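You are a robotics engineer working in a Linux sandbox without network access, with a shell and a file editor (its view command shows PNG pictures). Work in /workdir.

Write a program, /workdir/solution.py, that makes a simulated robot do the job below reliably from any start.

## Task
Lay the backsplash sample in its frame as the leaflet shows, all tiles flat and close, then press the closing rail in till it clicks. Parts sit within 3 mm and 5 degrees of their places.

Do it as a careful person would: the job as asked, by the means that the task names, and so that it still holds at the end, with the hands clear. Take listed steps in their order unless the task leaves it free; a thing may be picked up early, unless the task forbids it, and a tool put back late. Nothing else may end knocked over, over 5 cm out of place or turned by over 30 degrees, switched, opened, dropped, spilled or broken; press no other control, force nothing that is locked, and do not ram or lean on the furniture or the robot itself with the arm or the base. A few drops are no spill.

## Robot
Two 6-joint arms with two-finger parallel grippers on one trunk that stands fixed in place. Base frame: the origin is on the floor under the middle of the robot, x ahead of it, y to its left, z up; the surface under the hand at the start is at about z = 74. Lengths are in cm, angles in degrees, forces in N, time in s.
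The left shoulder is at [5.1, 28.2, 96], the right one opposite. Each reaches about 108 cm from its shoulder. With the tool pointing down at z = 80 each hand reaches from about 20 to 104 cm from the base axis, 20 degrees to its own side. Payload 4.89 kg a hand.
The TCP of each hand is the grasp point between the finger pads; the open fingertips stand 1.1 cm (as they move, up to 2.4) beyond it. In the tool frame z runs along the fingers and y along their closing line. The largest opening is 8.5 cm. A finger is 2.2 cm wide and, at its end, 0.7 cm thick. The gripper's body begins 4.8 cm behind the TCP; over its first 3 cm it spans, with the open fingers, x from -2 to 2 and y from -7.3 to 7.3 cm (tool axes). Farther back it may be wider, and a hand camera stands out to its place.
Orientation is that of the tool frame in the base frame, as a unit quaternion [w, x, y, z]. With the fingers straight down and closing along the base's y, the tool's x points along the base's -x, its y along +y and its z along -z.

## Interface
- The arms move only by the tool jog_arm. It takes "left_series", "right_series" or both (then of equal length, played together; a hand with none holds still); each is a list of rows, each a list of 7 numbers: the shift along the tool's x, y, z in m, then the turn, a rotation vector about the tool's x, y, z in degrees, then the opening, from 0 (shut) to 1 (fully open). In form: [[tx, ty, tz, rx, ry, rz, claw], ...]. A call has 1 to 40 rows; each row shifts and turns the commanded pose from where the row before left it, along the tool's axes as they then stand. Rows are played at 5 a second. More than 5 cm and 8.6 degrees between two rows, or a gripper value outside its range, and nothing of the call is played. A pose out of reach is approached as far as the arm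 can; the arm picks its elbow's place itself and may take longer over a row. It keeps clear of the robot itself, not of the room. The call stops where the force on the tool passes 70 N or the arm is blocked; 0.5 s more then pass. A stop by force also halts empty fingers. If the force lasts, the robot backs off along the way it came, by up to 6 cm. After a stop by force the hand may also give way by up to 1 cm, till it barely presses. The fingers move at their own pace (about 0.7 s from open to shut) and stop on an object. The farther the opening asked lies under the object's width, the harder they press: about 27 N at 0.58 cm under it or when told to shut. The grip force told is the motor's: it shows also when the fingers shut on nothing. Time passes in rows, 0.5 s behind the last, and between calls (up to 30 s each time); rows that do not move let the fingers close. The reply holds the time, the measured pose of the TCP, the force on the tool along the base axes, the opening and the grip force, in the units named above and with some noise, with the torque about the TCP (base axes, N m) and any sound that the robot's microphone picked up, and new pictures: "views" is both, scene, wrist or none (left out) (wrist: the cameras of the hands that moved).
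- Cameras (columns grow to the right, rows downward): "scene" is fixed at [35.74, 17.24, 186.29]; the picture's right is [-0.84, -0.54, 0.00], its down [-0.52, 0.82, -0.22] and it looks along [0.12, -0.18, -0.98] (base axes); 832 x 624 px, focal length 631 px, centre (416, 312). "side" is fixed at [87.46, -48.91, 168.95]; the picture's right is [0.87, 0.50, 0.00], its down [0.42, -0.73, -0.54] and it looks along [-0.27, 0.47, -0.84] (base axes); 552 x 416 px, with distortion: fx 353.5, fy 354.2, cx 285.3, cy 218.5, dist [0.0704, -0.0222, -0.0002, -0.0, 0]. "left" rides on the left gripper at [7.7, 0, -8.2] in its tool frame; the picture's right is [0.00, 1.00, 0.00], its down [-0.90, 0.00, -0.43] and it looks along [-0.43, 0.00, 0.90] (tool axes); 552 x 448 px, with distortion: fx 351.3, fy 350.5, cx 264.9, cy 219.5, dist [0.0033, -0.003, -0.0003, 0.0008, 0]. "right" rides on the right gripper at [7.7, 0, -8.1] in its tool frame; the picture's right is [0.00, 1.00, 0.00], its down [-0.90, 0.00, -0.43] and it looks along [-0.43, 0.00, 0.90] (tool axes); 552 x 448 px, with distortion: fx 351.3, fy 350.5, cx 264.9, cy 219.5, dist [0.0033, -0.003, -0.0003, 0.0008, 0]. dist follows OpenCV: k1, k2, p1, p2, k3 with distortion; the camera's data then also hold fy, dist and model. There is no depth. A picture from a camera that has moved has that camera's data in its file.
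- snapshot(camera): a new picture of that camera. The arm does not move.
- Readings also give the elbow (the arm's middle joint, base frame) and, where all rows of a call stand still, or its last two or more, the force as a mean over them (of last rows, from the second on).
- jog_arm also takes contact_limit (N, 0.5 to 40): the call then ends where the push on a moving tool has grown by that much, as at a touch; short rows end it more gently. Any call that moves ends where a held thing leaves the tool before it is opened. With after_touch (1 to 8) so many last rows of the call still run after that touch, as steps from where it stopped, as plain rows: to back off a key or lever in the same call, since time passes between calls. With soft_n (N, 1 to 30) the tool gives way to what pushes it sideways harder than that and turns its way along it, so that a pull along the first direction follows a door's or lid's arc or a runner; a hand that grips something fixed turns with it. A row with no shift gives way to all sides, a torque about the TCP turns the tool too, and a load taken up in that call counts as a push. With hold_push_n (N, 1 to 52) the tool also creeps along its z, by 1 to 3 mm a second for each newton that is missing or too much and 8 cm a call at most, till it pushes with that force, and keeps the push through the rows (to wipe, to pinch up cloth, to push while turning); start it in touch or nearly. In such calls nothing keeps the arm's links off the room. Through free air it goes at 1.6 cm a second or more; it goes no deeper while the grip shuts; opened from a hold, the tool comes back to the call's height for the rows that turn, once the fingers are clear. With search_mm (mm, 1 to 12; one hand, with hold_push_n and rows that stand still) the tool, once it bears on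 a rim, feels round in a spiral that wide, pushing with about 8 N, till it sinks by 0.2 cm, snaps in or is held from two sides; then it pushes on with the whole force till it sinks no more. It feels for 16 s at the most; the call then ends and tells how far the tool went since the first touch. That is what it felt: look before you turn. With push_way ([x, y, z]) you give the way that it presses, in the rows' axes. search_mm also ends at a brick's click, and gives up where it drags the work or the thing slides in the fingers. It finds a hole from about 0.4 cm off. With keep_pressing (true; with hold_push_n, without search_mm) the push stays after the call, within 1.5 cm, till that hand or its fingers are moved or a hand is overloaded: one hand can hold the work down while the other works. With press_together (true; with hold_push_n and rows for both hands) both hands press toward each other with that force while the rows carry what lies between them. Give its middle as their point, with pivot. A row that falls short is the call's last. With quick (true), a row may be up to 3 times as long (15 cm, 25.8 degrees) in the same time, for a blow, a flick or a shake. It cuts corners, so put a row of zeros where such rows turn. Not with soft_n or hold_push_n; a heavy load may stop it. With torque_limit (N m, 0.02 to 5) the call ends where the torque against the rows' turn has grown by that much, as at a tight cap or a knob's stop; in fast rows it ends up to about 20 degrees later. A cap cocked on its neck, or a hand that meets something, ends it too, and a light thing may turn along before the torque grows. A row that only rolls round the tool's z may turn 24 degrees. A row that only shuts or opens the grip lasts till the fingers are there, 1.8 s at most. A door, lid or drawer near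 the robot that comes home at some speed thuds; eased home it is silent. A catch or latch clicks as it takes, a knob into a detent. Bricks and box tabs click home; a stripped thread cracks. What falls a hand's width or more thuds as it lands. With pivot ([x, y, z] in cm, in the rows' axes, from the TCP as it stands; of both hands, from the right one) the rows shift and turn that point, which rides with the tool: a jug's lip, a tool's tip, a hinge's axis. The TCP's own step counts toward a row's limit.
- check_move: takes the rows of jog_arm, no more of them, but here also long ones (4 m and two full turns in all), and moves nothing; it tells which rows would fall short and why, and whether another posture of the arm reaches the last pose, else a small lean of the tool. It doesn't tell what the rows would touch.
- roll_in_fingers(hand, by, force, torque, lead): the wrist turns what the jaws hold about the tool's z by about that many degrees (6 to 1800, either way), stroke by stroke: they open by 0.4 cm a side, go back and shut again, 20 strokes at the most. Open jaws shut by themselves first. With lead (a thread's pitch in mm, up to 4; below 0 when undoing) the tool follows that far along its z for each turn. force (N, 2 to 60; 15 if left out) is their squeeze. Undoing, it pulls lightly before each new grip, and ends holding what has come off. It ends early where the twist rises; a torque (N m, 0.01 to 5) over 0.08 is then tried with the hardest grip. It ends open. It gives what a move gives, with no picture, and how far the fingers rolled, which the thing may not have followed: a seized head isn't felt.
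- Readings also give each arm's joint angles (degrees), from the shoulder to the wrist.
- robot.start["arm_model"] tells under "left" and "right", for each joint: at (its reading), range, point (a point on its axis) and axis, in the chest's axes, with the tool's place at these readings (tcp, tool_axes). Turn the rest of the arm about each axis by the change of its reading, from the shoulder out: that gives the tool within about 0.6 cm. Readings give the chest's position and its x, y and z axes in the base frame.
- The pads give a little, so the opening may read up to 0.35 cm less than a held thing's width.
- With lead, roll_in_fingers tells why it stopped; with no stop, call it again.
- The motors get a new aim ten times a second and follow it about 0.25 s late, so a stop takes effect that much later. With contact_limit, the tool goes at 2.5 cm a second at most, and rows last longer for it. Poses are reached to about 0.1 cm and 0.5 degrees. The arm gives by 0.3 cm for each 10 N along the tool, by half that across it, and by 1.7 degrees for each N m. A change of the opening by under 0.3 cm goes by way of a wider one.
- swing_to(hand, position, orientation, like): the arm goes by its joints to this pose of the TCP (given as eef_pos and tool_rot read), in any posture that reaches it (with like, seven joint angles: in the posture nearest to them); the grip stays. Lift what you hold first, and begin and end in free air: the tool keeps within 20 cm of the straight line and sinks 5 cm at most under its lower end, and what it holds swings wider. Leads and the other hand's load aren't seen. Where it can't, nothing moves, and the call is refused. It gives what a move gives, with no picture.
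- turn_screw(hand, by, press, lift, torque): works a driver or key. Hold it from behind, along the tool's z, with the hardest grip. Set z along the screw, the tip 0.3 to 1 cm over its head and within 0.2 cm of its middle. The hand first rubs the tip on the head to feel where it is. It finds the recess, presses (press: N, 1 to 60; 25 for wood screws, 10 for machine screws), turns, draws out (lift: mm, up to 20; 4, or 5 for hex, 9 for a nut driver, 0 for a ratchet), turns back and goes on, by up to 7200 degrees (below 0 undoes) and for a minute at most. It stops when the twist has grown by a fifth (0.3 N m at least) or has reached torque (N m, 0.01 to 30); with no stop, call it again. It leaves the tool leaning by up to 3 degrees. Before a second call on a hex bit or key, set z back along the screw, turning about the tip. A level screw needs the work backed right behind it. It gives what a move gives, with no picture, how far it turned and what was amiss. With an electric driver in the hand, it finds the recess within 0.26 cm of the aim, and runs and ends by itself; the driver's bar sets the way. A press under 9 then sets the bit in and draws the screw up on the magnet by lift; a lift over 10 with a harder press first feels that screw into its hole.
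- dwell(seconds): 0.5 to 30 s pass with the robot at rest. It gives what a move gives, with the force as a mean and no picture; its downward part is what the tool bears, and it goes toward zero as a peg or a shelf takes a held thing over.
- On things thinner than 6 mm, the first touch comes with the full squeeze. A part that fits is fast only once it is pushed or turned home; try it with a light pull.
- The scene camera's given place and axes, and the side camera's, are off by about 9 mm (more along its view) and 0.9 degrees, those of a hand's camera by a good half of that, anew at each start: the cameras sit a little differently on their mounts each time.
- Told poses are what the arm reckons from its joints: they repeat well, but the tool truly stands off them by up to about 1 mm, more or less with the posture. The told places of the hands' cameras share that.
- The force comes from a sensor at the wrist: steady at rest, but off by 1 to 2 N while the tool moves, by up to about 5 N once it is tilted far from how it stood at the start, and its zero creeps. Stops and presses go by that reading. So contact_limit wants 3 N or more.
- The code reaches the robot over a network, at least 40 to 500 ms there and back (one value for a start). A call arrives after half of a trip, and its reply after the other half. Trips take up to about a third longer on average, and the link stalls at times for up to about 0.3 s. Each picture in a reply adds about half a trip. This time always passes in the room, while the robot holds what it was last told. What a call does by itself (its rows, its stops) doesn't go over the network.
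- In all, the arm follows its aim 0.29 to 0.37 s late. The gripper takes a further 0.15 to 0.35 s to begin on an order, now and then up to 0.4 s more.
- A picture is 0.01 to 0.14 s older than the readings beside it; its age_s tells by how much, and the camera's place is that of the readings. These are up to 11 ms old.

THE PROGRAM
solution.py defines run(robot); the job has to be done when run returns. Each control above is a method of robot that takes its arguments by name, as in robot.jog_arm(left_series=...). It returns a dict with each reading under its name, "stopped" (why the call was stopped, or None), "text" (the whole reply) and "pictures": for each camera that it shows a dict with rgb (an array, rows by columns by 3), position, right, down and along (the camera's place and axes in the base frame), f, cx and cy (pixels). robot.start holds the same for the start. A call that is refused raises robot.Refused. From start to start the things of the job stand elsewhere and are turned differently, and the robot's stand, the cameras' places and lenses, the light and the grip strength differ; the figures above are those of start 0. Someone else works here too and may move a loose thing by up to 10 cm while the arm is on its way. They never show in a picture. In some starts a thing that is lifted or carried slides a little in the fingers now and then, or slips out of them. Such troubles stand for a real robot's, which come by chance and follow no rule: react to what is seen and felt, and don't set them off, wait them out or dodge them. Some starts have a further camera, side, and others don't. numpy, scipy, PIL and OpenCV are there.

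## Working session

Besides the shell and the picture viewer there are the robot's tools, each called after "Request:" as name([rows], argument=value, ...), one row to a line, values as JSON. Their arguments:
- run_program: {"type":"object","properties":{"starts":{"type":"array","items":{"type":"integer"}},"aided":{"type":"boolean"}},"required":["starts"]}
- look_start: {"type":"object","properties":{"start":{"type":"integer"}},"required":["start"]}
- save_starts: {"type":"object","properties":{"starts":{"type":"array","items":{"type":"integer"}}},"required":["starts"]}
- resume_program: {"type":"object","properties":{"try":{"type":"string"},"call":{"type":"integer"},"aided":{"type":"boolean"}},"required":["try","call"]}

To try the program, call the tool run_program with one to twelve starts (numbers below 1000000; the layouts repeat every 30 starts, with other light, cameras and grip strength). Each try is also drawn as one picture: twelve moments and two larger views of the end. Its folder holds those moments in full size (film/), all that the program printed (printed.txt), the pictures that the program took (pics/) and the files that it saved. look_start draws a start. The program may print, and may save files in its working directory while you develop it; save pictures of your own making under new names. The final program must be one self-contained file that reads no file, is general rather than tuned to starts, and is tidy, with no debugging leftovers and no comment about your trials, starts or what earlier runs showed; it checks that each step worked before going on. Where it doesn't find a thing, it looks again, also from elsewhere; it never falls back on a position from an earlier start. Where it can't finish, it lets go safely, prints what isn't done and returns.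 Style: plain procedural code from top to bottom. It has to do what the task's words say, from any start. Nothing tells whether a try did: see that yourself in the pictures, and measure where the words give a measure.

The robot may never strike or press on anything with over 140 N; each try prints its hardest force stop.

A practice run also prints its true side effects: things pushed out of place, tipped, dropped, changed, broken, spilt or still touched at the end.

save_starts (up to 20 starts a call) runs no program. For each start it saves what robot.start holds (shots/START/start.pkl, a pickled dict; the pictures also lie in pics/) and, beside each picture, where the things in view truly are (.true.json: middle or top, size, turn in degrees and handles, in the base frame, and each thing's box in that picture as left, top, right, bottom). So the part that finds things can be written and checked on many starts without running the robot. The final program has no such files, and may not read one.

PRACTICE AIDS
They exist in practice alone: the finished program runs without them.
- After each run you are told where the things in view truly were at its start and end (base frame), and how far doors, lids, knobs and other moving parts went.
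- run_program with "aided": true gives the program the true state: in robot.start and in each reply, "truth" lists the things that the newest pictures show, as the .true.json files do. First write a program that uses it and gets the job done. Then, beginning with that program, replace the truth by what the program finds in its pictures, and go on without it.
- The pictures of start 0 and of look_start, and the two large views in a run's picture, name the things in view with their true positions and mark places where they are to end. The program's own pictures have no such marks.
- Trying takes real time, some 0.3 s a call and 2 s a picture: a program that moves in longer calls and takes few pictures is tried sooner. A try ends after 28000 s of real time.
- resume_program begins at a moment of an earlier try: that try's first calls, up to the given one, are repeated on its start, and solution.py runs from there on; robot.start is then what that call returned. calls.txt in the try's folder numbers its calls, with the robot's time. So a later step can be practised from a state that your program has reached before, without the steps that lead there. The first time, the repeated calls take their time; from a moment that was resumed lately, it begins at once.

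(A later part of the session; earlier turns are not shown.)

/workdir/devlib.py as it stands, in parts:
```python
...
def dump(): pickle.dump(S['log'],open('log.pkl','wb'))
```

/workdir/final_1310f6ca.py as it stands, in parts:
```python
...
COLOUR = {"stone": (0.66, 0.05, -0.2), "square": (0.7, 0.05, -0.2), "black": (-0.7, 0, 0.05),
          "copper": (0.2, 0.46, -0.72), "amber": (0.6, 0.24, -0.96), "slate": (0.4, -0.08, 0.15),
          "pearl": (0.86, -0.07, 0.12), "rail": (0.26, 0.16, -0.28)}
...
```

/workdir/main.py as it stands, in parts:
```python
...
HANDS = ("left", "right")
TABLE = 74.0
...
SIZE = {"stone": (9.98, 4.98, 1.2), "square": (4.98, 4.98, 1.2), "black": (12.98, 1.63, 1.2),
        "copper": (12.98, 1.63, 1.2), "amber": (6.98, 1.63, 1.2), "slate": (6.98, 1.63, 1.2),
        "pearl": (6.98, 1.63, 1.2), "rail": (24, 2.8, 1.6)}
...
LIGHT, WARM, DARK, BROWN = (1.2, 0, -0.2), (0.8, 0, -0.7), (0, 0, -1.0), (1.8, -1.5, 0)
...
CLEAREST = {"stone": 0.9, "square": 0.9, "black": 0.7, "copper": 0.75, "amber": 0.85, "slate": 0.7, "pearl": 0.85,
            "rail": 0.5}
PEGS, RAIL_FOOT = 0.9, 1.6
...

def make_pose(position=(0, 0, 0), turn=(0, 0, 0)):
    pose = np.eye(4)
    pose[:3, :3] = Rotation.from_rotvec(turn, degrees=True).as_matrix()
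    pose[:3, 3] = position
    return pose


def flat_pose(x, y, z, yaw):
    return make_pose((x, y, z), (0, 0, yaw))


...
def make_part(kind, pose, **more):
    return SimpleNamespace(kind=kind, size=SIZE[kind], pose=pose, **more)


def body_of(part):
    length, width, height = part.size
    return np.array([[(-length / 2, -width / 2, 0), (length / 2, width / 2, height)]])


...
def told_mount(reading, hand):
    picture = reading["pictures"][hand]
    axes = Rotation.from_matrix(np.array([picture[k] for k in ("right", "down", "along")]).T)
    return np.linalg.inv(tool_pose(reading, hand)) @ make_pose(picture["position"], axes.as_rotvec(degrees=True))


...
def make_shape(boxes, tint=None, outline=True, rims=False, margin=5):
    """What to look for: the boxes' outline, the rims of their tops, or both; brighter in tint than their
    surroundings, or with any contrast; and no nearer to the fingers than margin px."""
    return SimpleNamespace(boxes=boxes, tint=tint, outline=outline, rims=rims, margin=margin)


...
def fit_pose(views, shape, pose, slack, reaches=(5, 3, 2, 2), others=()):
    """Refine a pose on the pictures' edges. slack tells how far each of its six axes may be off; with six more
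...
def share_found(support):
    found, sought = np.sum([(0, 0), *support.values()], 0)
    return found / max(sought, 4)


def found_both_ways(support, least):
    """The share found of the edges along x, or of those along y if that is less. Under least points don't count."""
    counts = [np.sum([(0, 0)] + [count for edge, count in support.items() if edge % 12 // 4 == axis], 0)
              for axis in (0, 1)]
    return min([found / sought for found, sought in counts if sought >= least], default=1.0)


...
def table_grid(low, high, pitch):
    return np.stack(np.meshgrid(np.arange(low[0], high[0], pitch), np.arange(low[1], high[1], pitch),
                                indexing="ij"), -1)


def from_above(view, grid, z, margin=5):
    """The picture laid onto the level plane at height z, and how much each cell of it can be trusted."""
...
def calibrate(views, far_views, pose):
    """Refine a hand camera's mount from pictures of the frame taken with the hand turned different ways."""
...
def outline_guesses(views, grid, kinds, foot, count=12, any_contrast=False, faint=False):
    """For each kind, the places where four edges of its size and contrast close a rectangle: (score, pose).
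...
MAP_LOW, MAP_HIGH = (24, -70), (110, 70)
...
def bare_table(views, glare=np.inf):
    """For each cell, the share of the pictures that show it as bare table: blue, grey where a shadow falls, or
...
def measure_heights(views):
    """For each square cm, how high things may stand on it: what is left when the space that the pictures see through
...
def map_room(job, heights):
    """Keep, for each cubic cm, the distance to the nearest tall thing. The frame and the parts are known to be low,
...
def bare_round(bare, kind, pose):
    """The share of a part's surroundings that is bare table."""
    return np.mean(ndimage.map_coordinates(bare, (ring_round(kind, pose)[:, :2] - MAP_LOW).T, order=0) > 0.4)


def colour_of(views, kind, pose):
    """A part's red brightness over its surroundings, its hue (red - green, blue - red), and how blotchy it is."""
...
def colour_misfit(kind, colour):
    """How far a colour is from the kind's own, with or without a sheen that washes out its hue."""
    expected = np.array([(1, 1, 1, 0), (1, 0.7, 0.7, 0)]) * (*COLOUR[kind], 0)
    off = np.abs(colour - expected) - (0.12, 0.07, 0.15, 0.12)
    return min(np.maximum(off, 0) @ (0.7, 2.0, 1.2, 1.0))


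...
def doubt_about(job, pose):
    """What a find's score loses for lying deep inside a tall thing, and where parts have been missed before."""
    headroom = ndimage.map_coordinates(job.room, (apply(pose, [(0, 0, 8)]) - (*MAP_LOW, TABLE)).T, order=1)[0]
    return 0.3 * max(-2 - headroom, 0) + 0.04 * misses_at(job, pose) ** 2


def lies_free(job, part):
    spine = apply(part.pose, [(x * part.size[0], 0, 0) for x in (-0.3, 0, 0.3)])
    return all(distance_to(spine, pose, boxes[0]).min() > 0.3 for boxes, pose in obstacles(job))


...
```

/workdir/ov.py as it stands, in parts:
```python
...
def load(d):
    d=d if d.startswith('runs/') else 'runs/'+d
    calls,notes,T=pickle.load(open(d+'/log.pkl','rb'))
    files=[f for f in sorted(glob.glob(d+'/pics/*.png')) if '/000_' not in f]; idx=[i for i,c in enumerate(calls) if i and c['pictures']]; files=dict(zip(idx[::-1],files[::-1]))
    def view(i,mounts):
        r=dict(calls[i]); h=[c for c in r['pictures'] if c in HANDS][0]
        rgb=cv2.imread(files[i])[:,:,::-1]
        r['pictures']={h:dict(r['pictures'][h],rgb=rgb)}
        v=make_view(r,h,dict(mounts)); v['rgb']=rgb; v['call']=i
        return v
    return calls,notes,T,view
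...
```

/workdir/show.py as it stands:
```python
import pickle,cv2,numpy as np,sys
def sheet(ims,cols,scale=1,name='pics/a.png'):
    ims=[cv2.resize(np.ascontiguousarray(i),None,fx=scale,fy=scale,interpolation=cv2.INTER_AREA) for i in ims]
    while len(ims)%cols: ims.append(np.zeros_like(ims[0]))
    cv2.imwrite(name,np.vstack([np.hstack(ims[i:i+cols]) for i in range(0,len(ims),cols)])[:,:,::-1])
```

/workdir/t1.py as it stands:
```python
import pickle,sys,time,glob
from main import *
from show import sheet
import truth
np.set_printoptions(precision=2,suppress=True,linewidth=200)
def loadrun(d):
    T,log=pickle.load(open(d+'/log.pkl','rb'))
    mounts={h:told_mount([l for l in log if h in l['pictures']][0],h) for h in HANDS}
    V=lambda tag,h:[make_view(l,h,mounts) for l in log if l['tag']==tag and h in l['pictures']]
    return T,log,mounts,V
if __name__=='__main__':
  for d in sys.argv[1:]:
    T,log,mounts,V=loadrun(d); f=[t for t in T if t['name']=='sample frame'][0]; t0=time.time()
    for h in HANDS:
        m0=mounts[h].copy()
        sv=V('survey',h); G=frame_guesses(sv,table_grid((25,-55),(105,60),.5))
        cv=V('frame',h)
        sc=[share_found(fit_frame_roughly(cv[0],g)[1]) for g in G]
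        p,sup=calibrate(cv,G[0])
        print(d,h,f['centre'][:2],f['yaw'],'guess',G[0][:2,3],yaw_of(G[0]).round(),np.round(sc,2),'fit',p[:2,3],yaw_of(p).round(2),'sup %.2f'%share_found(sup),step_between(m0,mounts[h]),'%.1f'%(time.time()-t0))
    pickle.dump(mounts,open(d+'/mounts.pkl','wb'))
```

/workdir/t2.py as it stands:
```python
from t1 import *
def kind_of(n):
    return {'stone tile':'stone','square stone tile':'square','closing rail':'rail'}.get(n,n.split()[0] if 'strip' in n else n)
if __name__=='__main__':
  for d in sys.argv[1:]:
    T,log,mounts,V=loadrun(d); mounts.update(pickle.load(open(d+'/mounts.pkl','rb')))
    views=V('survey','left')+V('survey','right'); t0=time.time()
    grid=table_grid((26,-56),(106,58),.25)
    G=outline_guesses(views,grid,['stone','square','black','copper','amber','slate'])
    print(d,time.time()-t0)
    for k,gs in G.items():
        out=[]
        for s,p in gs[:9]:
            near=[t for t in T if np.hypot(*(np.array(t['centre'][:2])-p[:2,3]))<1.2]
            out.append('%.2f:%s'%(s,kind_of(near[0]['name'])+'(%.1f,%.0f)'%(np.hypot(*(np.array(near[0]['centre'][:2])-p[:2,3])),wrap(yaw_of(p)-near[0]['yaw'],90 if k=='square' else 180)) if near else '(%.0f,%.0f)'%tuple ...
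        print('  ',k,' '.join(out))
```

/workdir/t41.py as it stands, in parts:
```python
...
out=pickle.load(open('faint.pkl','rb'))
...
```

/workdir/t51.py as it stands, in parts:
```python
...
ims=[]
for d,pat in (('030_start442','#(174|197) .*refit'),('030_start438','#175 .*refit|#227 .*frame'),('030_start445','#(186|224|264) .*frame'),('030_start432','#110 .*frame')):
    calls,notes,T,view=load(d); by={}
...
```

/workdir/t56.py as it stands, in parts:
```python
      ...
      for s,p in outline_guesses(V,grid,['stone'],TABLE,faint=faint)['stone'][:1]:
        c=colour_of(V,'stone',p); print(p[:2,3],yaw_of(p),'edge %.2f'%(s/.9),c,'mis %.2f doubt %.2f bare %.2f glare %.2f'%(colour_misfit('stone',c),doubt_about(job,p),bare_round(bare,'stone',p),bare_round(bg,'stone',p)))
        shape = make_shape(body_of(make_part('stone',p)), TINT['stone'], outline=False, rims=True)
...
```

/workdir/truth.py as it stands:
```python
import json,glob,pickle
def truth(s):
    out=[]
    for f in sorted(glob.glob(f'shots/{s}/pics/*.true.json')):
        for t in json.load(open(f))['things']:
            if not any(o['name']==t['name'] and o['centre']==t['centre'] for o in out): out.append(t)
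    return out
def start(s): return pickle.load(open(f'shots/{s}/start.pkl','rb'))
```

View /workdir/runs/035_start502/film.png

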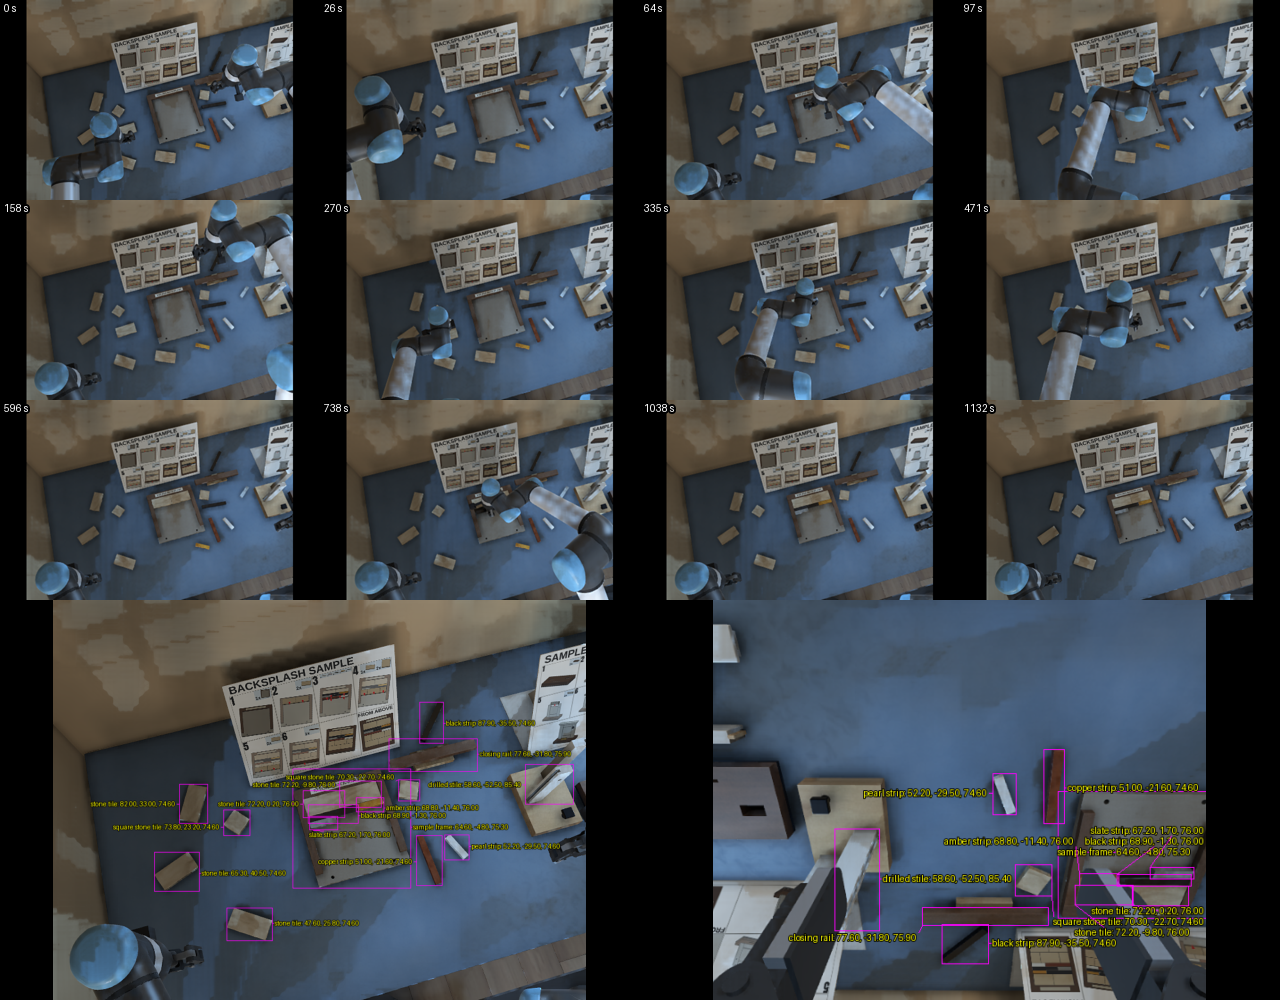

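```bash
cd /workdir && cat > offline.py <<'E'
"""views from a run's saved pictures (final builds keep no log)"""
import json
from ov import *
import main
main.note=lambda *a,**k:None
def replay(d,ref='030_start442'):
    calls,_,_,_=load(ref); told={h:told_mount(calls[0],h) for h in HANDS}; mounts=dict(told); out=[]
    for f in sorted(glob.glob('runs/'+d+'/pics/*.png')):
        if '/000_' in f: continue
        h=f[:-4].split('_')[-1]; j=json.load(open(f[:-4]+'.json')); rgb=cv2.imread(f)[:,:,::-1]
        cam=make_pose(j['position'],Rotation.from_matrix(np.array([j[k] for k in ('right','down','along')]).T).as_rotvec(degrees=True))
        out.append(dict(hand=h,mounts=mounts,tool=cam@np.linalg.inv(told[h]),opening=8.5,log=np.log(cv2.GaussianBlur(np.float32(rgb),(0,0),.7)+12),focal=(j['f'],j['fy']),centre=(j['cx'],j['cy']),dist=j['dist'],rgb=rgb,name=f.split('/')[-1][:-4]))
    return out
def bearings(V,frame):
    for h,vs in (('right',V[14:18]),('left',V[18:22])):
        frame,s=calibrate(vs,[v for v in V[:14] if v['hand']==h],frame); print(h,share_found(s))
    job=SimpleNamespace(frame=frame,laid=[],loose=[],missed=[]); H=measure_heights(V[:14]); map_room(job,H)
    return job,H
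E
cat > t63.py <<'E'
from offline import *
V=replay('035_start502'); job,H=bearings(V,flat_pose(64.6,-4.8,74,-90))
pickle.dump((job,H,V[0]['mounts']),open('/tmp/j502.pkl','wb'))
grid=table_grid(MAP_LOW,MAP_HIGH,.25); p0=flat_pose(87.9,-35.5,74,138)
for name,W in (('first',V[:14]),('low',V[22:28]),('low+other',V[22:38])):
    bare=bare_table(W); print(name)
    for s,p in outline_guesses(W,grid,['black'],TABLE)['black'][:6]:
        c=colour_of(W,'black',p); print('  ',p[:2,3],'edge %.2f'%(s/.7),c,'mis %.2f doubt %.2f bare %.2f'%(colour_misfit('black',c),doubt_about(job,p),bare_round(bare,'black',p)))
    bare=bare_table(W,glare=.7)
    for s,p in outline_guesses(W,grid,['black'],TABLE,40,faint=True)['black']:
        if np.linalg.norm((p-p0)[:2,3])<3:
            part=make_part('black',p,flat=True); shape=make_shape(body_of(part),DARK,outline=False,rims=True)
            q,sup=fit_pose(W,shape,p,(.3,.3,0,0,0,2),(3,2)); print('   faint',p[:2,3],s,'doubt',doubt_about(job,p),'bare',bare_round(bare,'black',p),share_found(sup),found_both_ways(sup,1),sup)
print(H[56:72,26:44][::-1,::-1])
g=table_grid((74,-50),(100,-22),.1)
ims=[np.uint8(np.clip(1.6*(np.exp(from_above(v,g,75.2)[0])-12)*(from_above(v,g,75.2)[1]>0)[...,None],0,255))[::-1,::-1].copy() for v in V[:14]+V[22:38] if (from_above(v,g,75.2)[1]>0).mean()>0.1]
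sheet(ims,5,1)
E
python3 t63.py 2>&1 | cut -c1-260
```

```text
right 0.8875448028673835
left 0.9227799227799228
first
   [ 51.25 -21.75] edge 0.88 [ 0.19  0.46 -0.73  0.04] mis 2.05 doubt 0.00 bare 1.00
   [ 88.  -35.5] edge 0.88 [-0.36  0.12 -0.25  0.02] mis 0.43 doubt 0.00 bare 1.00
   [ 53.   -66.25] edge 0.85 [-0.76  0.21 -0.29  0.14] mis 0.50 doubt 0.00 bare 0.50
   [ 63.75 -25.5 ] edge 0.80 [-0.54  0.01  0.01  0.05] mis 0.03 doubt 0.00 bare 1.00
   [ 61.   -53.75] edge 0.49 [-0.24  0.11 -0.28  0.17] mis 0.57 doubt 0.00 bare 0.23
   [ 91. -13.] edge 0.48 [-0.04  0.14 -0.33  0.37] mis 1.03 doubt 0.90 bare 0.14
   faint [ 88.  -35.5] 0.65400445 doubt 0.0 bare 1.0 0.5350877192982456 0.5350877192982456 {np.int64(1): (np.int64(44), np.int64(56)), np.int64(3): (np.int64(17), np.int64(58))}
low
   [ 51.25 -21.75] edge 0.94 [ 0.19  0.47 -0.76  0.04] mis 2.10 doubt 0.00 bare 1.00
   [ 88.   -35.25] edge 0.84 [-0.36  0.12 -0.25  0.02] mis 0.42 doubt 0.00 bare 0.95
   [ 63.75 -25.5 ] edge 0.76 [-0.54  0.02  0.01  0.07] mis 0.03 doubt 0.00 bare 1.00
   [ 90.25 -17.  ] edge 0.70 [-0.57  0.13 -0.34  0.37] mis 0.65 doubt 0.36 bare 0.14
   [ 58.25 -54.5 ] edge 0.55 [-0.33  0.02 -0.11  0.26] mis 0.32 doubt 0.00 bare 0.23
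   [91.   -4.75] edge 0.51 [-0.51  0.15 -0.35  0.28] mis 0.66 doubt 0.95 bare 0.00
   faint [ 87.75 -35.25] 0.59466386 doubt 0.0 bare 0.9545454545454546 0.5510204081632653 0.5510204081632653 {np.int64(1): (np.int64(17), np.int64(24)), np.int64(3): (np.int64(10), np.int64(25))}
low+other
   [ 63.75 -25.75] edge 0.96 [-0.52  0.03 -0.01  0.06] mis 0.04 doubt 0.00 bare 1.00
   [ 51.25 -21.75] edge 0.90 [ 0.19  0.45 -0.71  0.04] mis 2.02 doubt 0.00 bare 1.00
   [ 53.25 -66.5 ] edge 0.88 [-0.83  0.24 -0.35  0.13] mis 0.62 doubt 0.00 bare 0.50
   [ 88.   -35.25] edge 0.85 [-0.37  0.13 -0.27  0.03] mis 0.45 doubt 0.00 bare 1.00
   [ 58.25 -54.5 ] edge 0.51 [-0.33  0.02 -0.11  0.26] mis 0.32 doubt 0.00 bare 0.27
   [ 45.75 -16.25] edge 0.48 [-0.02 -0.04 -0.24  0.37] mis 0.78 doubt 0.00 bare 0.86
   faint [ 88.   -35.25] 0.5999149 doubt 0.0 bare 1.0 0.5847457627118644 0.0 {np.int64(1): (np.int64(33), np.int64(58)), np.int64(3): (np.int64(36), np.int64(59)), np.int64(7): (np.int64(0), np.int64(1))}
[[0 0 0 0 0 0 0 0 0 0 0 0 0 0 0 0 0 0]
 [0 0 0 0 0 0 0 0 0 0 0 0 0 0 0 0 0 0]
 [0 0 0 0 0 0 0 0 0 0 0 0 1 1 0 0 0 0]
 [0 0 0 0 0 0 0 0 0 0 0 1 1 0 0 0 0 0]
 [0 0 0 0 0 0 0 0 0 0 1 2 0 0 0 0 0 0]
 [0 0 0 0 0 0 0 0 0 1 2 0 0 0 0 0 0 0]
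 [0 0 0 0 0 0 0 0 1 2 0 0 0 0 0 0 0 0]
 [0 0 0 0 0 0 0 1 2 2 0 0 0 0 0 0 0 0]
 [0 0 0 0 0 0 0 2 3 0 0 0 0 0 0 0 0 0]
 [0 0 0 0 0 0 2 3 0 0 0 0 0 0 0 0 0 0]
 [0 0 0 0 0 1 3 0 0 0 0 0 0 0 0 0 0 0]
 [0 0 0 0 1 3 0 0 0 0 0 0 0 0 0 0 0 0]
 [0 0 0 0 0 0 0 0 0 0 0 0 0 0 0 0 0 0]
 [0 0 0 0 0 0 0 0 0 0 0 0 0 0 0 0 0 0]
 [0 0 0 0 0 0 0 0 0 0 0 0 0 0 0 0 0 0]
 [3 3 3 3 3 3 3 3 3 3 2 0 0 0 0 0 0 0]]
```

View /workdir/pics/a.png

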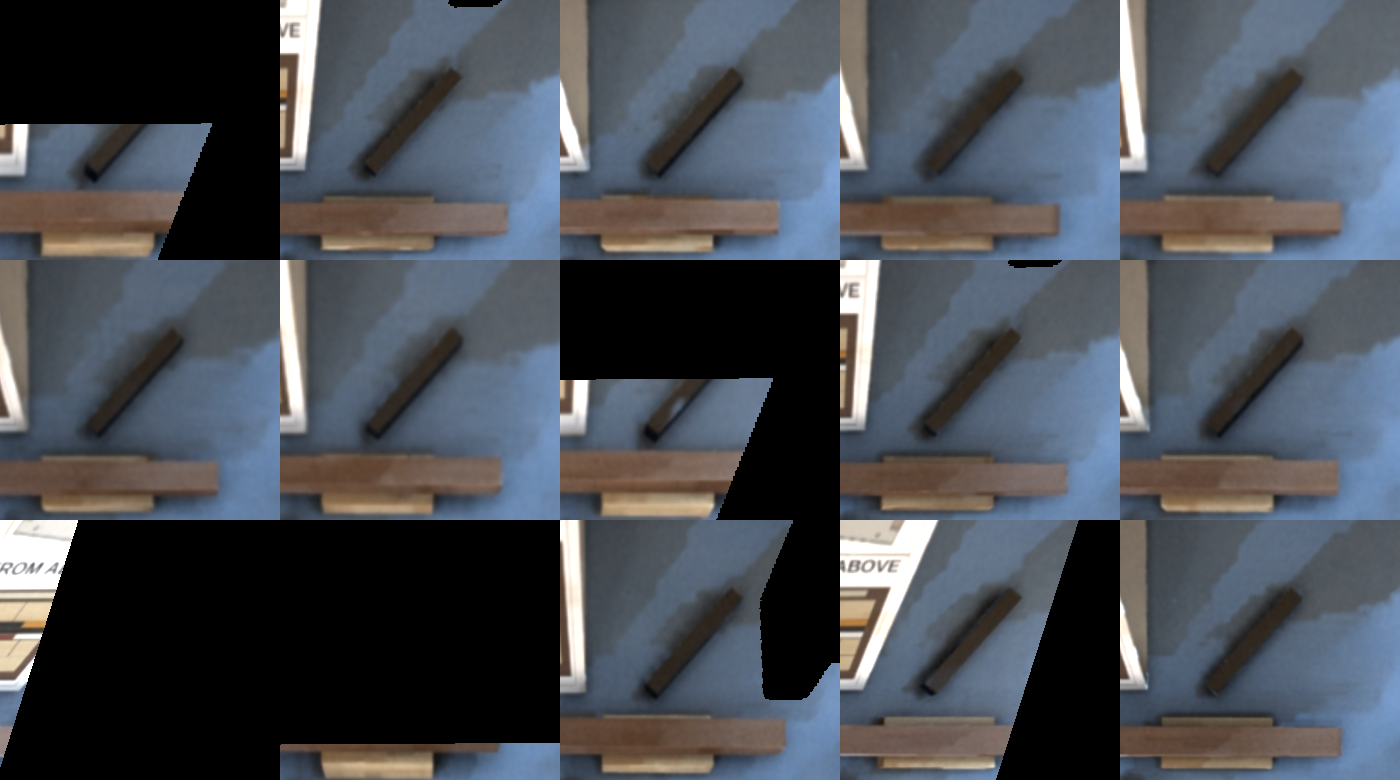

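```bash
cd /workdir && cat > t64.py <<'E'
from ov import *
import main,os
from truth import truth
from multiprocessing import Pool
main.note=lambda *a,**k:None
def one(d):
    calls,notes,T,view=load(d); L=int(d.split('start')[1])%30
    TT=truth(L); H=[n for n in notes if 'heights' in n][0]['heights']
    n=[n for n in notes if 'rated' in n][0]; V=[view(i,n['mounts']) for i in n['views']]
    job=SimpleNamespace(frame=n['frame'],laid=[],loose=[],missed=[]); map_room(job,H)
    job.loose=[p for p in n['parts'] if p.kind!='black']
    grid=table_grid(MAP_LOW,MAP_HIGH,.25); bare=bare_table(V); res=[]
    for s,p in outline_guesses(V,grid,['black'],TABLE)['black']:
        true=any(t['name']=='black strip' and np.linalg.norm(p[:2,3]-t['centre'][:2])<1.2 for t in TT)
        near=any(t['name']=='black strip' and np.linalg.norm(p[:2,3]-t['centre'][:2])<7 for t in TT)
        if true or (not near and lies_free(job,make_part('black',p))):
            res.append((d[5:],true,p[:2,3],s/.7-doubt_about(job,p)-.8*max(.7-bare_round(bare,'black',p),0),colour_of(V,'black',p)))
    return res
if __name__=='__main__':
    ds=sorted(glob.glob('runs/03[0-3]_*'))
    with Pool(2) as P: R=sum(P.map(one,ds),[])
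    pickle.dump(R,open('/tmp/black.pkl','wb'))
E
time python3 t64.py; cat > t65.py <<'E'
from ov import *
R=pickle.load(open('/tmp/black.pkl','rb'))+[('502',True,np.array([88,-35.5]),.85,np.array([-.37,.13,-.27,.03]))]
def mis2(c): return min(colour_misfit('black',c),colour_misfit('black',c-(.2,.08,-.2,0)))
print('true, worst colours'); 
for r in sorted([r for r in R if r[1]],key=lambda r:-colour_misfit('black',r[4]))[:10]: print('  ',r[0],r[2],'%.2f'%r[3],r[4],'mis %.2f -> %.2f'%(colour_misfit('black',r[4]),mis2(r[4])))
print('true, worst new scores',sorted(round(float(r[3]-mis2(r[4])),2) for r in R if r[1])[:8],sum(r[1] for r in R))
print('false, best')
for r in sorted([r for r in R if not r[1]],key=lambda r:-(r[3]-mis2(r[4])))[:10]: print('  ',r[0],r[2],'%.2f'%r[3],r[4],'score %.2f -> %.2f'%(r[3]-colour_misfit('black',r[4]),r[3]-mis2(r[4])))
E
python3 t65.py
```

```text
true, worst colours
   502 [ 88.  -35.5] 0.85 [-0.37  0.13 -0.27  0.03] mis 0.45 -> 0.01
   030_start438 [ 42.75 -36.75] 0.76 [-0.65 -0.13  0.27  0.07] mis 0.19 -> 0.19
   031_start456 [ 45.  -24.5] 0.77 [-0.53 -0.12  0.22  0.09] mis 0.17 -> 0.17
   030_start438 [46.   13.75] 0.64 [-0.34 -0.05  0.13  0.06] mis 0.17 -> 0.17
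   033_start481 [ 67.25 -22.  ] 1.12 [-0.73 -0.09  0.28  0.05] mis 0.14 -> 0.14
   030_start442 [ 88.   -35.25] 0.85 [-0.4   0.05 -0.09  0.04] mis 0.13 -> 0.00
   033_start481 [ 42.   -24.75] 0.79 [-0.59 -0.1   0.25  0.09] mis 0.13 -> 0.13
   032_start466 [ 67.5  -21.75] 0.95 [-0.45 -0.07  0.22  0.08] mis 0.12 -> 0.12
   030_start428 [ 42.25 -38.25] 0.88 [-0.71 -0.1   0.23  0.08] mis 0.10 -> 0.10
   031_start453 [ 33.5 -19. ] 0.66 [-0.58 -0.1   0.22  0.07] mis 0.09 -> 0.09
true, worst new scores [0.47, 0.57, 0.57, 0.58, 0.6, 0.63, 0.65, 0.67] 81
false, best
   032_start477 [ 48.   -66.25] 0.77 [-0.61  0.17 -0.2   0.14] score 0.45 -> 0.71
   030_start433 [ 58.   -66.25] 0.92 [-0.78  0.15 -0.16  0.24] score 0.60 -> 0.69
   033_start471 [ 63.25 -66.25] 0.93 [-0.8   0.15 -0.18  0.24] score 0.57 -> 0.68
   030_start434 [ 53.   -66.25] 0.83 [-0.68  0.18 -0.24  0.16] score 0.40 -> 0.67
   032_start467 [ 63.   -61.25] 0.86 [-0.9   0.03  0.09  0.26] score 0.66 -> 0.66
   031_start457 [ 53.   -66.25] 0.83 [-0.67  0.14 -0.18  0.27] score 0.46 -> 0.63
   033_start480 [ 53.   -61.25] 0.79 [-0.65  0.09 -0.1   0.27] score 0.60 -> 0.62
   030_start428 [ 53. -61.] 0.83 [-0.84  0.09 -0.06  0.29] score 0.60 -> 0.60
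   030_start432 [ 53.   -66.25] 0.75 [-0.56  0.16 -0.21  0.25] score 0.31 -> 0.59
   033_start484 [ 63. -56.] 0.75 [-0.48  0.14 -0.19  0.32] score 0.25 -> 0.54
real	1m57.265s
user	3m46.817s
sys	0m1.340s
```

View /workdir/runs/035_start503/film.png

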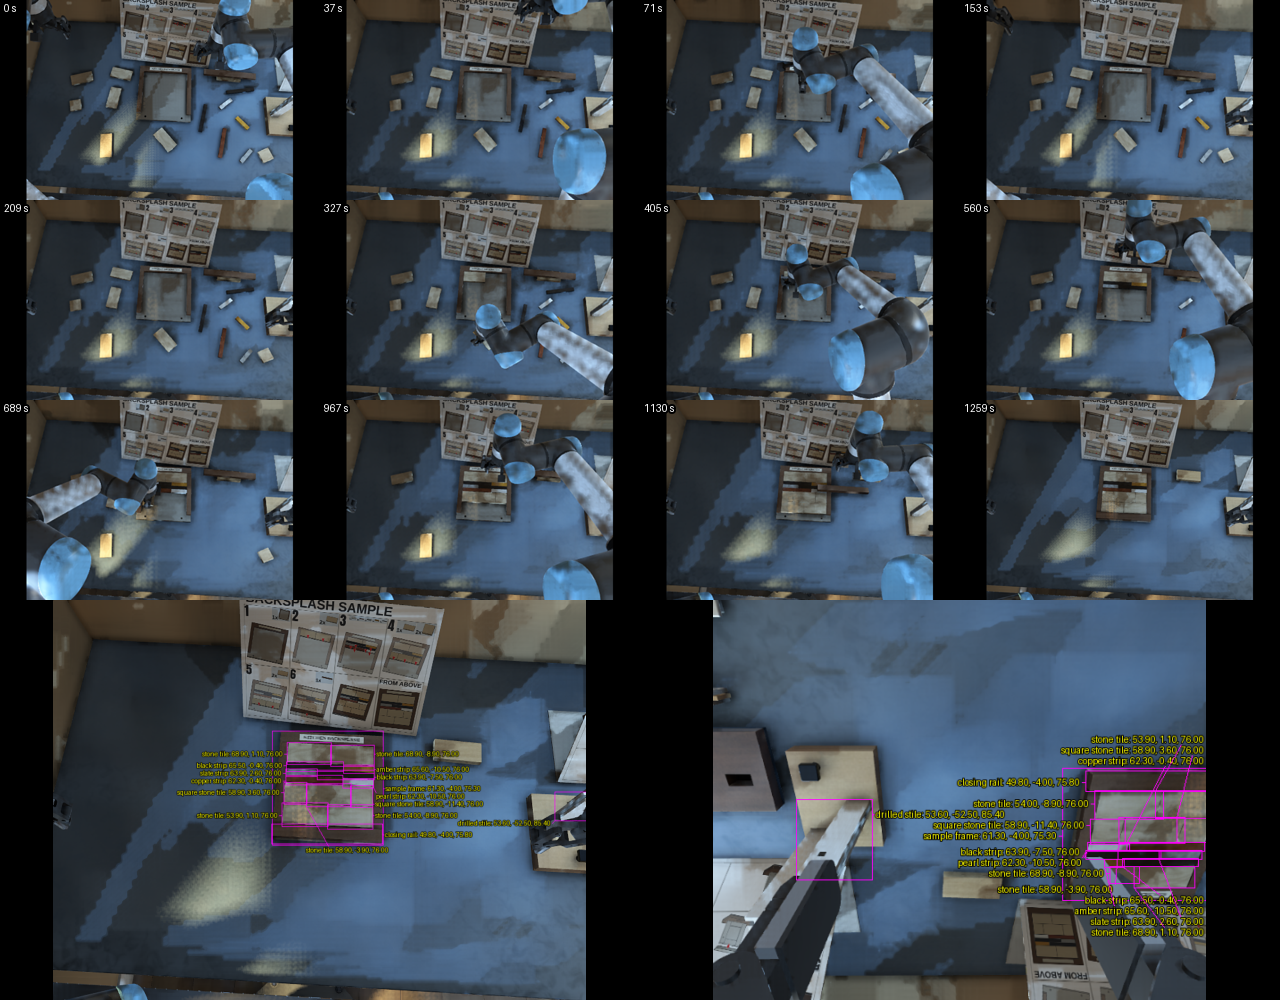

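```bash
cd /workdir && cat > t66.py <<'E'
from ov import *
import main,os
from truth import truth
from t2 import kind_of
from multiprocessing import Pool
main.note=lambda *a,**k:None
def one(d):
    calls,notes,T,view=load(d); L=int(d.split('start')[1])%30
    TT=truth(L); H=[n for n in notes if 'heights' in n][0]['heights']
    n=[n for n in notes if 'rated' in n][0]; V=[view(i,n['mounts']) for i in n['views']]
    job=SimpleNamespace(frame=n['frame'],laid=[],loose=[],missed=[]); map_room(job,H)
    true_parts=[make_part(kind_of(t['name']),flat_pose(*t['centre'][:2],74,t['yaw'])) for t in TT if kind_of(t['name']) in SIZE]
    job.loose=true_parts
    grid=table_grid(MAP_LOW,MAP_HIGH,.25); bare=bare_table(V); res=[]
    G=outline_guesses(V,grid,sorted(set(SIZE)-{'rail'}),TABLE); G.update(outline_guesses(V,grid,['rail'],TABLE+RAIL_FOOT))
    for k in G:
      for s,p in G[k]:
        true=any(q.kind==k and np.linalg.norm((p-q.pose)[:2,3])<1.2 for q in true_parts)
        if true or lies_free(job,make_part(k,p)):
            res.append(dict(run=d[5:],kind=k,true=true,at=p[:2,3],edge=s/CLEAREST[k],doubt=doubt_about(job,p),bare=bare_round(bare,k,p),c=colour_of(V,k,p)))
    return res
if __name__=='__main__':
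    ds=sorted(glob.glob('runs/03[0-3]_*'))
    with Pool(2) as P: R=sum(P.map(one,ds),[])
    pickle.dump(R,open('/tmp/all.pkl','wb'))
E
time timeout 570 python3 t66.py
```

```text
real	8m35.408s
user	16m23.133s
sys	0m4.831s
```

```bash
cd /workdir && grep "grip square\|put down\|travel" runs/030_start443/notes.txt | cut -c1-120; python3 - <<'E'
import json,glob
for f in sorted(glob.glob('/workdir/runs/035_start503/pics/*.json')):
    n=int(f.split('/')[-1][:3])
    if 335<n<420:
        j=json.load(open(f)); print(f.split('/')[-1][:-5],j['position'],[round(x,1) for x in j['along']],end=' | ')
E
```

```text
#276 t703 grip square [53.5 35.5 74. ] -21.37 left [0. 0.] 6.98 0.0
#319 t809 grip square [ 35.75 -47.75  74.  ] 47.43 left [  0.37 -12.  ] 6.98 0.0
341_left [55.48, -3.79, 102.29] [0.4, 0.0, -0.9] | 346_left [37.95, -26.1, 94.2] [0.4, -0.4, -0.8] | 348_left [37.95, -26.1, 94.2] [0.4, -0.4, -0.8] | 350_left [37.95, -26.1, 94.2] [0.4, -0.4, -0.8] | 352_left [40.21, 20.19, 121.41] [0.2, -0.0, -1.0] | 354_left [66.18, 19.94, 120.11] [0.4, -0.0, -0.9] | 356_left [59.4, 39.98, 121.12] [0.3, -0.0, -1.0] | 359_right [40.16, -19.89, 121.33] [0.2, -0.0, -1.0] | 361_right [66.35, -19.99, 120.02] [0.4, 0.0, -0.9] | 363_right [59.52, -39.9, 121.09] [0.3, 0.0, -1.0] | 367_left [36.08, 36.06, 115.5] [0.2, 0.0, -1.0] | 369_left [44.04, 6.04, 115.62] [0.2, 0.0, -1.0] | 371_left [56.99, 26.1, 116.77] [0.3, -0.0, -0.9] | 373_left [72.19, 7.93, 118.11] [0.4, 0.0, -0.9] | 375_left [74.28, 33.93, 118.17] [0.4, 0.0, -0.9] | 378_right [36.18, -35.94, 115.49] [0.2, -0.0, -1.0] | 380_right [44.23, -5.96, 115.45] [0.2, -0.0, -1.0] | 382_right [57.05, -26.09, 116.75] [0.3, 0.0, -0.9] | 384_right [72.3, -7.99, 118.08] [0.4, 0.0, -0.9] | 386_right [74.33, -33.96, 118.14] [0.4, 0.0, -0.9] | 390_left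 [30.42, -37.98, 89.58] [0.3, -0.5, -0.8] | 398_left [56.33, -12.6, 106.26] [-0.2, -0.4, -0.9] | 400_left [42.22, -20.26, 106.21] [0.4, -0.0, -0.9] | 402_left [56.08, -28.48, 106.21] [-0.2, 0.4, -0.9] | 406_right [39.74, -30.72, 91.26] [0.4, 0.1, -0.9] | 412_right [57.05, -19.56, 89.33] [-0.0, 0.4, -0.9] | 
```

```bash
cd /workdir && cat > t67.py <<'E'
from ov import *
R=pickle.load(open('/tmp/all.pkl','rb'))+[dict(run='502',kind='black',true=True,at=np.array([88,-35.5]),edge=.85,doubt=0,bare=1,c=np.array([-.37,.13,-.27,.03]))]
def score(r,warm=0,wb=1.0,b0=.12,wbare=.8,bare0=.7):
    k=r['kind']; e=np.array([(1,1,1,0),(1,.7,.7,0)])*(*COLOUR[k],0)
    if warm and k=='black': e=np.vstack([e,e[0]+(.2,.08,-.2,0)])
    off=np.abs(r['c']-e)-(.12,.07,.15,b0)
    return r['edge']-r['doubt']-min(np.maximum(off,0)@(.7,2,1.2,wb))-wbare*max(bare0-r['bare'],0)
for k in SIZE:
    t=[r for r in R if r['kind']==k and r['true']]; f=[r for r in R if r['kind']==k and not r['true'] and score(r,1)>.35]
    print(k,len(t),'true bare',np.percentile([r['bare'] for r in t],[0,3,10]),'blotch',np.percentile([r['c'][3] for r in t],[90,97,100]),'| false>.35:',len(f),'bare',np.percentile([r['bare'] for r in f] or [0],[50,90,100]),'blotch',np.percentile([r['c'][3] for r in f] or [0],[0,10,50]))
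for kw in (dict(),dict(warm=1),dict(warm=1,wbare=1.6),dict(warm=1,wb=2,b0=.1,wbare=1.2),dict(warm=1,wbare=1.2,bare0=.8)):
    print(kw)
    for k in SIZE:
        t=sorted(score(r,**kw) for r in R if r['kind']==k and r['true']); f=sorted((score(r,**kw) for r in R if r['kind']==k and not r['true']),reverse=True)
        if not kw or k in('black','rail','stone','square'): print('   %-7s true low'%k,np.array(t[:6]),'false high',np.array(f[:5]))
E
python3 t67.py
```

```text
stone 198 true bare [0.09 0.5  0.9 ] blotch [0.15 0.29 0.45] | false>.35: 3 bare [1. 1. 1.] blotch [0.06 0.06 0.07]
square 80 true bare [0.59 0.88 1.  ] blotch [0.09 0.14 0.18] | false>.35: 6 bare [0.68 0.91 0.91] blotch [0.02 0.02 0.04]
black 81 true bare [0.91 0.97 1.  ] blotch [0.09 0.1  0.11] | false>.35: 33 bare [0.64 0.85 0.86] blotch [0.14 0.18 0.27]
copper 40 true bare [0.86 0.95 1.  ] blotch [0.11 0.13 0.22] | false>.35: 0 bare [0. 0. 0.] blotch [0. 0. 0.]
amber 40 true bare [0.86 0.92 1.  ] blotch [0.06 0.07 0.08] | false>.35: 0 bare [0. 0. 0.] blotch [0. 0. 0.]
slate 40 true bare [1. 1. 1.] blotch [0.06 0.1  0.13] | false>.35: 24 bare [0.64 0.68 0.73] blotch [0.04 0.06 0.13]
pearl 40 true bare [0.95 1.   1.  ] blotch [0.06 0.07 0.09] | false>.35: 45 bare [0.64 0.89 0.91] blotch [0.04 0.07 0.13]
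rail 40 true bare [0.82 0.86 0.9 ] blotch [0.15 0.16 0.16] | false>.35: 0 bare [0. 0. 0.] blotch [0. 0. 0.]
{}
   stone   true low [-0.26 -0.11 -0.1   0.06  0.08  0.08] false high [0.59 0.54 0.47 0.3  0.29]
   square  true low [0.67 0.72 0.73 0.73 0.82 0.84] false high [0.46 0.44 0.44 0.43 0.42]
   black   true low [0.4  0.47 0.57 0.57 0.58 0.6 ] false high [0.66 0.6  0.6  0.6  0.57]
   copper  true low [0.87 0.88 0.92 0.92 0.92 0.92] false high [ 0.14  0.14  0.1  -0.   -0.01]
   amber   true low [0.72 0.93 0.93 0.94 0.96 0.97] false high [-0.   -0.01 -0.02 -0.03 -0.04]
   slate   true low [0.79 0.86 0.89 0.9  0.94 0.96] false high [0.53 0.5  0.49 0.48 0.46]
   pearl   true low [0.91 0.93 0.94 0.95 0.97 0.98] false high [0.53 0.5  0.48 0.47 0.46]
   rail    true low [0.67 0.68 0.68 0.68 0.69 0.7 ] false high [ 0.   -0.14 -0.14 -0.29 -0.33]
{'warm': 1}
   stone   true low [-0.26 -0.11 -0.1   0.06  0.08  0.08] false high [0.59 0.54 0.47 0.3  0.29]
   square  true low [0.67 0.72 0.73 0.73 0.82 0.84] false high [0.46 0.44 0.44 0.43 0.42]
   black   true low [0.47 0.57 0.57 0.58 0.6  0.63] false high [0.71 0.69 0.68 0.67 0.66]
   rail    true low [0.67 0.68 0.68 0.68 0.69 0.7 ] false high [ 0.   -0.14 -0.14 -0.29 -0.33]
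{'warm': 1, 'wbare': 1.6}
   stone   true low [-0.59 -0.52 -0.31 -0.25 -0.1  -0.04] false high [0.59 0.54 0.47 0.29 0.26]
   square  true low [0.67 0.72 0.73 0.73 0.75 0.82] false high [0.46 0.44 0.42 0.41 0.4 ]
   black   true low [0.47 0.57 0.57 0.58 0.6  0.63] false high [0.71 0.69 0.68 0.67 0.66]
   rail    true low [0.67 0.68 0.68 0.68 0.69 0.7 ] false high [-0.01 -0.14 -0.14 -0.29 -0.37]
{'warm': 1, 'wb': 2, 'b0': 0.1, 'wbare': 1.2}
   stone   true low [-0.56 -0.46 -0.35 -0.26 -0.22 -0.19] false high [0.59 0.54 0.47 0.29 0.23]
   square  true low [0.63 0.64 0.67 0.72 0.77 0.78] false high [0.46 0.44 0.43 0.42 0.41]
   black   true low [0.47 0.57 0.57 0.58 0.6  0.63] false high [0.65 0.59 0.54 0.52 0.48]
   rail    true low [0.6  0.62 0.62 0.63 0.63 0.65] false high [-0.32 -0.33 -0.35 -0.49 -0.54]
{'warm': 1, 'wbare': 1.2, 'bare0': 0.8}
   stone   true low [-0.51 -0.47 -0.33 -0.21 -0.1  -0.1 ] false high [0.59 0.54 0.47 0.29 0.26]
   square  true low [0.67 0.67 0.72 0.73 0.73 0.82] false high [0.46 0.44 0.32 0.31 0.3 ]
   black   true low [0.47 0.57 0.57 0.58 0.6  0.63] false high [0.71 0.69 0.68 0.64 0.63]
   rail    true low [0.67 0.68 0.68 0.68 0.69 0.7 ] false high [-0.12 -0.14 -0.23 -0.32 -0.37]
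```

```bash
cd /workdir && cat > t68.py <<'E'
from ov import *
import main
main.note=lambda *a,**k:None
def mis(c,lee,wb):
    e=np.array([(1,1,1,0),(1,.7,.7,0)])*(*COLOUR['black'],0)
    return min(np.maximum(np.abs(c-e)-lee,0)@(.7,2,1.2,wb))
R=[r for r in pickle.load(open('/tmp/all.pkl','rb')) if r['kind']=='black']+[dict(run='502',kind='black',true=True,at=np.array([88,-35.5]),edge=.85,doubt=0,bare=1,c=np.array([-.37,.13,-.27,.03]))]
OPT=[((.12,.07,.15,.12),1),((.25,.1,.22,.11),4),((.25,.1,.22,.1),5),((.3,.12,.25,.1),6)]
for lee,wb in OPT:
    S=lambda r:r['edge']-r['doubt']-mis(r['c'],lee,wb)-.8*max(.7-r['bare'],0)
    f=sorted((r for r in R if not r['true']),key=lambda r:-S(r))
    print(lee,wb,'true low',np.array(sorted(S(r) for r in R if r['true'])[:6]),'502: %.2f'%S(R[-1]),'false high',np.array([S(r) for r in f[:6]]),f[0]['at'],f[0]['c'])
for d in sorted(glob.glob('runs/0[23]*_*')):
    if not glob.glob(d+'/log.pkl'): continue
    calls,notes,T,view=load(d)
    for a,b in zip(notes,notes[1:]):
        if a.get('fallen',[0])[0]=='black' and 'parts' in b and b['parts']:
            try: V=[view(i,a['mounts']) for i in a['fallen'][2]]
            except Exception: continue
            P=sorted(b['parts'],key=lambda p:-p.score); best=P[0]; out=[]
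            for lee,wb in OPT[:1]+OPT[2:3]:
                sc=[]
                for p in P:
                    c=colour_of(V,'black',p.pose); c[0]=max(-.7,c[0]-.3); sc.append(p.score+(mis(c,*OPT[0])-mis(c,lee,wb))/2)
                other=[s for s,p in zip(sc,P) if np.linalg.norm((p.pose-best.pose)[:2,3])>2]
                out.append('%.2f/%.2f'%(sc[0],max(other or [0])))
            print(d[5:],a['text'][:5],best.pose[:3,3].round(0),'blotch %.2f'%colour_of(V,'black',best.pose)[3],*out)
E
python3 t68.py
```

```text
(0.12, 0.07, 0.15, 0.12) 1 true low [0.4  0.47 0.57 0.57 0.58 0.6 ] 502: 0.40 false high [0.66 0.6  0.6  0.6  0.57 0.54] [ 63.   -61.25] [-0.9   0.03  0.09  0.26]
(0.25, 0.1, 0.22, 0.11) 4 true low [0.56 0.63 0.64 0.65 0.66 0.66] 502: 0.63 false high [0.5  0.39 0.37 0.37 0.34 0.34] [ 48.   -66.25] [-0.61  0.17 -0.2   0.14]
(0.25, 0.1, 0.22, 0.1) 5 true low [0.56 0.63 0.64 0.65 0.66 0.66] 502: 0.63 false high [0.42 0.31 0.29 0.28 0.27 0.24] [ 48.   -66.25] [-0.61  0.17 -0.2   0.14]
(0.3, 0.12, 0.25, 0.1) 6 true low [0.6  0.64 0.65 0.66 0.66 0.71] 502: 0.74 false high [0.43 0.31 0.31 0.3  0.29 0.27] [ 48.   -66.25] [-0.61  0.17 -0.2   0.14]
024_start213 #173  [ 61. -35.  74.] blotch 0.05 0.67/0.24 0.69/-0.08
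024_start213 #187  [ 61. -35.  74.] blotch 0.06 0.77/0.28 0.77/0.33
024_start213 #201  [ 61. -35.  74.] blotch 0.07 0.81/-0.06 0.81/-0.09
024_start213 #244  [79. -4. 77.] blotch 0.17 0.71/0.58 0.60/0.55
024_start213 #258  [80. -4. 77.] blotch 0.17 0.63/0.58 0.53/0.52
024_start213 #301  [79. -4. 77.] blotch 0.16 0.70/0.63 0.61/0.67
024_start213 #315  [79. -3. 77.] blotch 0.18 0.72/0.66 0.60/0.69
024_start213 #358  [82. -1. 74.] blotch 0.10 0.71/0.63 0.73/0.57
024_start213 #371  [81.  0. 76.] blotch 0.04 0.65/0.63 0.72/0.56
024_start213 #413  [79. -4. 77.] blotch 0.14 0.66/0.52 0.61/0.54
027_start213 #138  [ 62. -26.  74.] blotch 0.08 0.63/0.51 0.63/0.33
027_start303 #169  [ 34. -19.  74.] blotch 0.09 0.81/0.51 0.81/0.15
027_start315 #166  [38.  2. 74.] blotch 0.07 0.61/0.41 0.61/0.32
030_start420 #170  [ 41. -18.  74.] blotch 0.10 0.68/0.55 0.67/0.36
030_start420 #184  [ 41. -18.  74.] blotch 0.16 0.58/0.52 0.45/0.28
030_start420 #211  [ 39. -20.  74.] blotch 0.12 0.75/0.13 0.69/-0.16
030_start428 #169  [ 43. -38.  74.] blotch 0.07 0.52/0.07 0.52/0.15
030_start432 #151  [ 45. -19.  74.] blotch 0.18 0.64/0.54 0.46/0.52
030_start432 #242  [ 59. -26.  74.] blotch 0.06 0.69/0.15 0.69/0.22
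030_start432 #255  [ 59. -26.  74.] blotch 0.12 0.67/0.60 0.62/0.62
030_start438 #182  [ 53. -62.  74.] blotch 0.08 0.17/0.03 0.21/-0.05
030_start439 #107  [ 68. -20.  74.] blotch 0.12 0.65/0.37 0.62/0.29
030_start439 #127  [ 64. -26.  74.] blotch 0.07 0.69/-0.02 0.69/0.05
030_start439 #141  [ 64. -26.  74.] blotch 0.08 0.65/-0.01 0.65/0.08
030_start442 #181  [ 80. -32.  74.] blotch 0.22 0.53/0.51 0.34/0.46
030_start443 #145  [ 42. -21.  74.] blotch 0.11 0.90/-0.08 0.90/0.00
032_start459 #192  [ 70. -23.  75.] blotch 0.13 0.83/0.80 0.77/0.85
032_start466 #138  [ 67. -22.  74.] blotch 0.11 0.66/0.32 0.68/0.13
033_start484 #185  [ 61. -26.  74.] blotch 0.07 0.65/0.20 0.68/0.19
```

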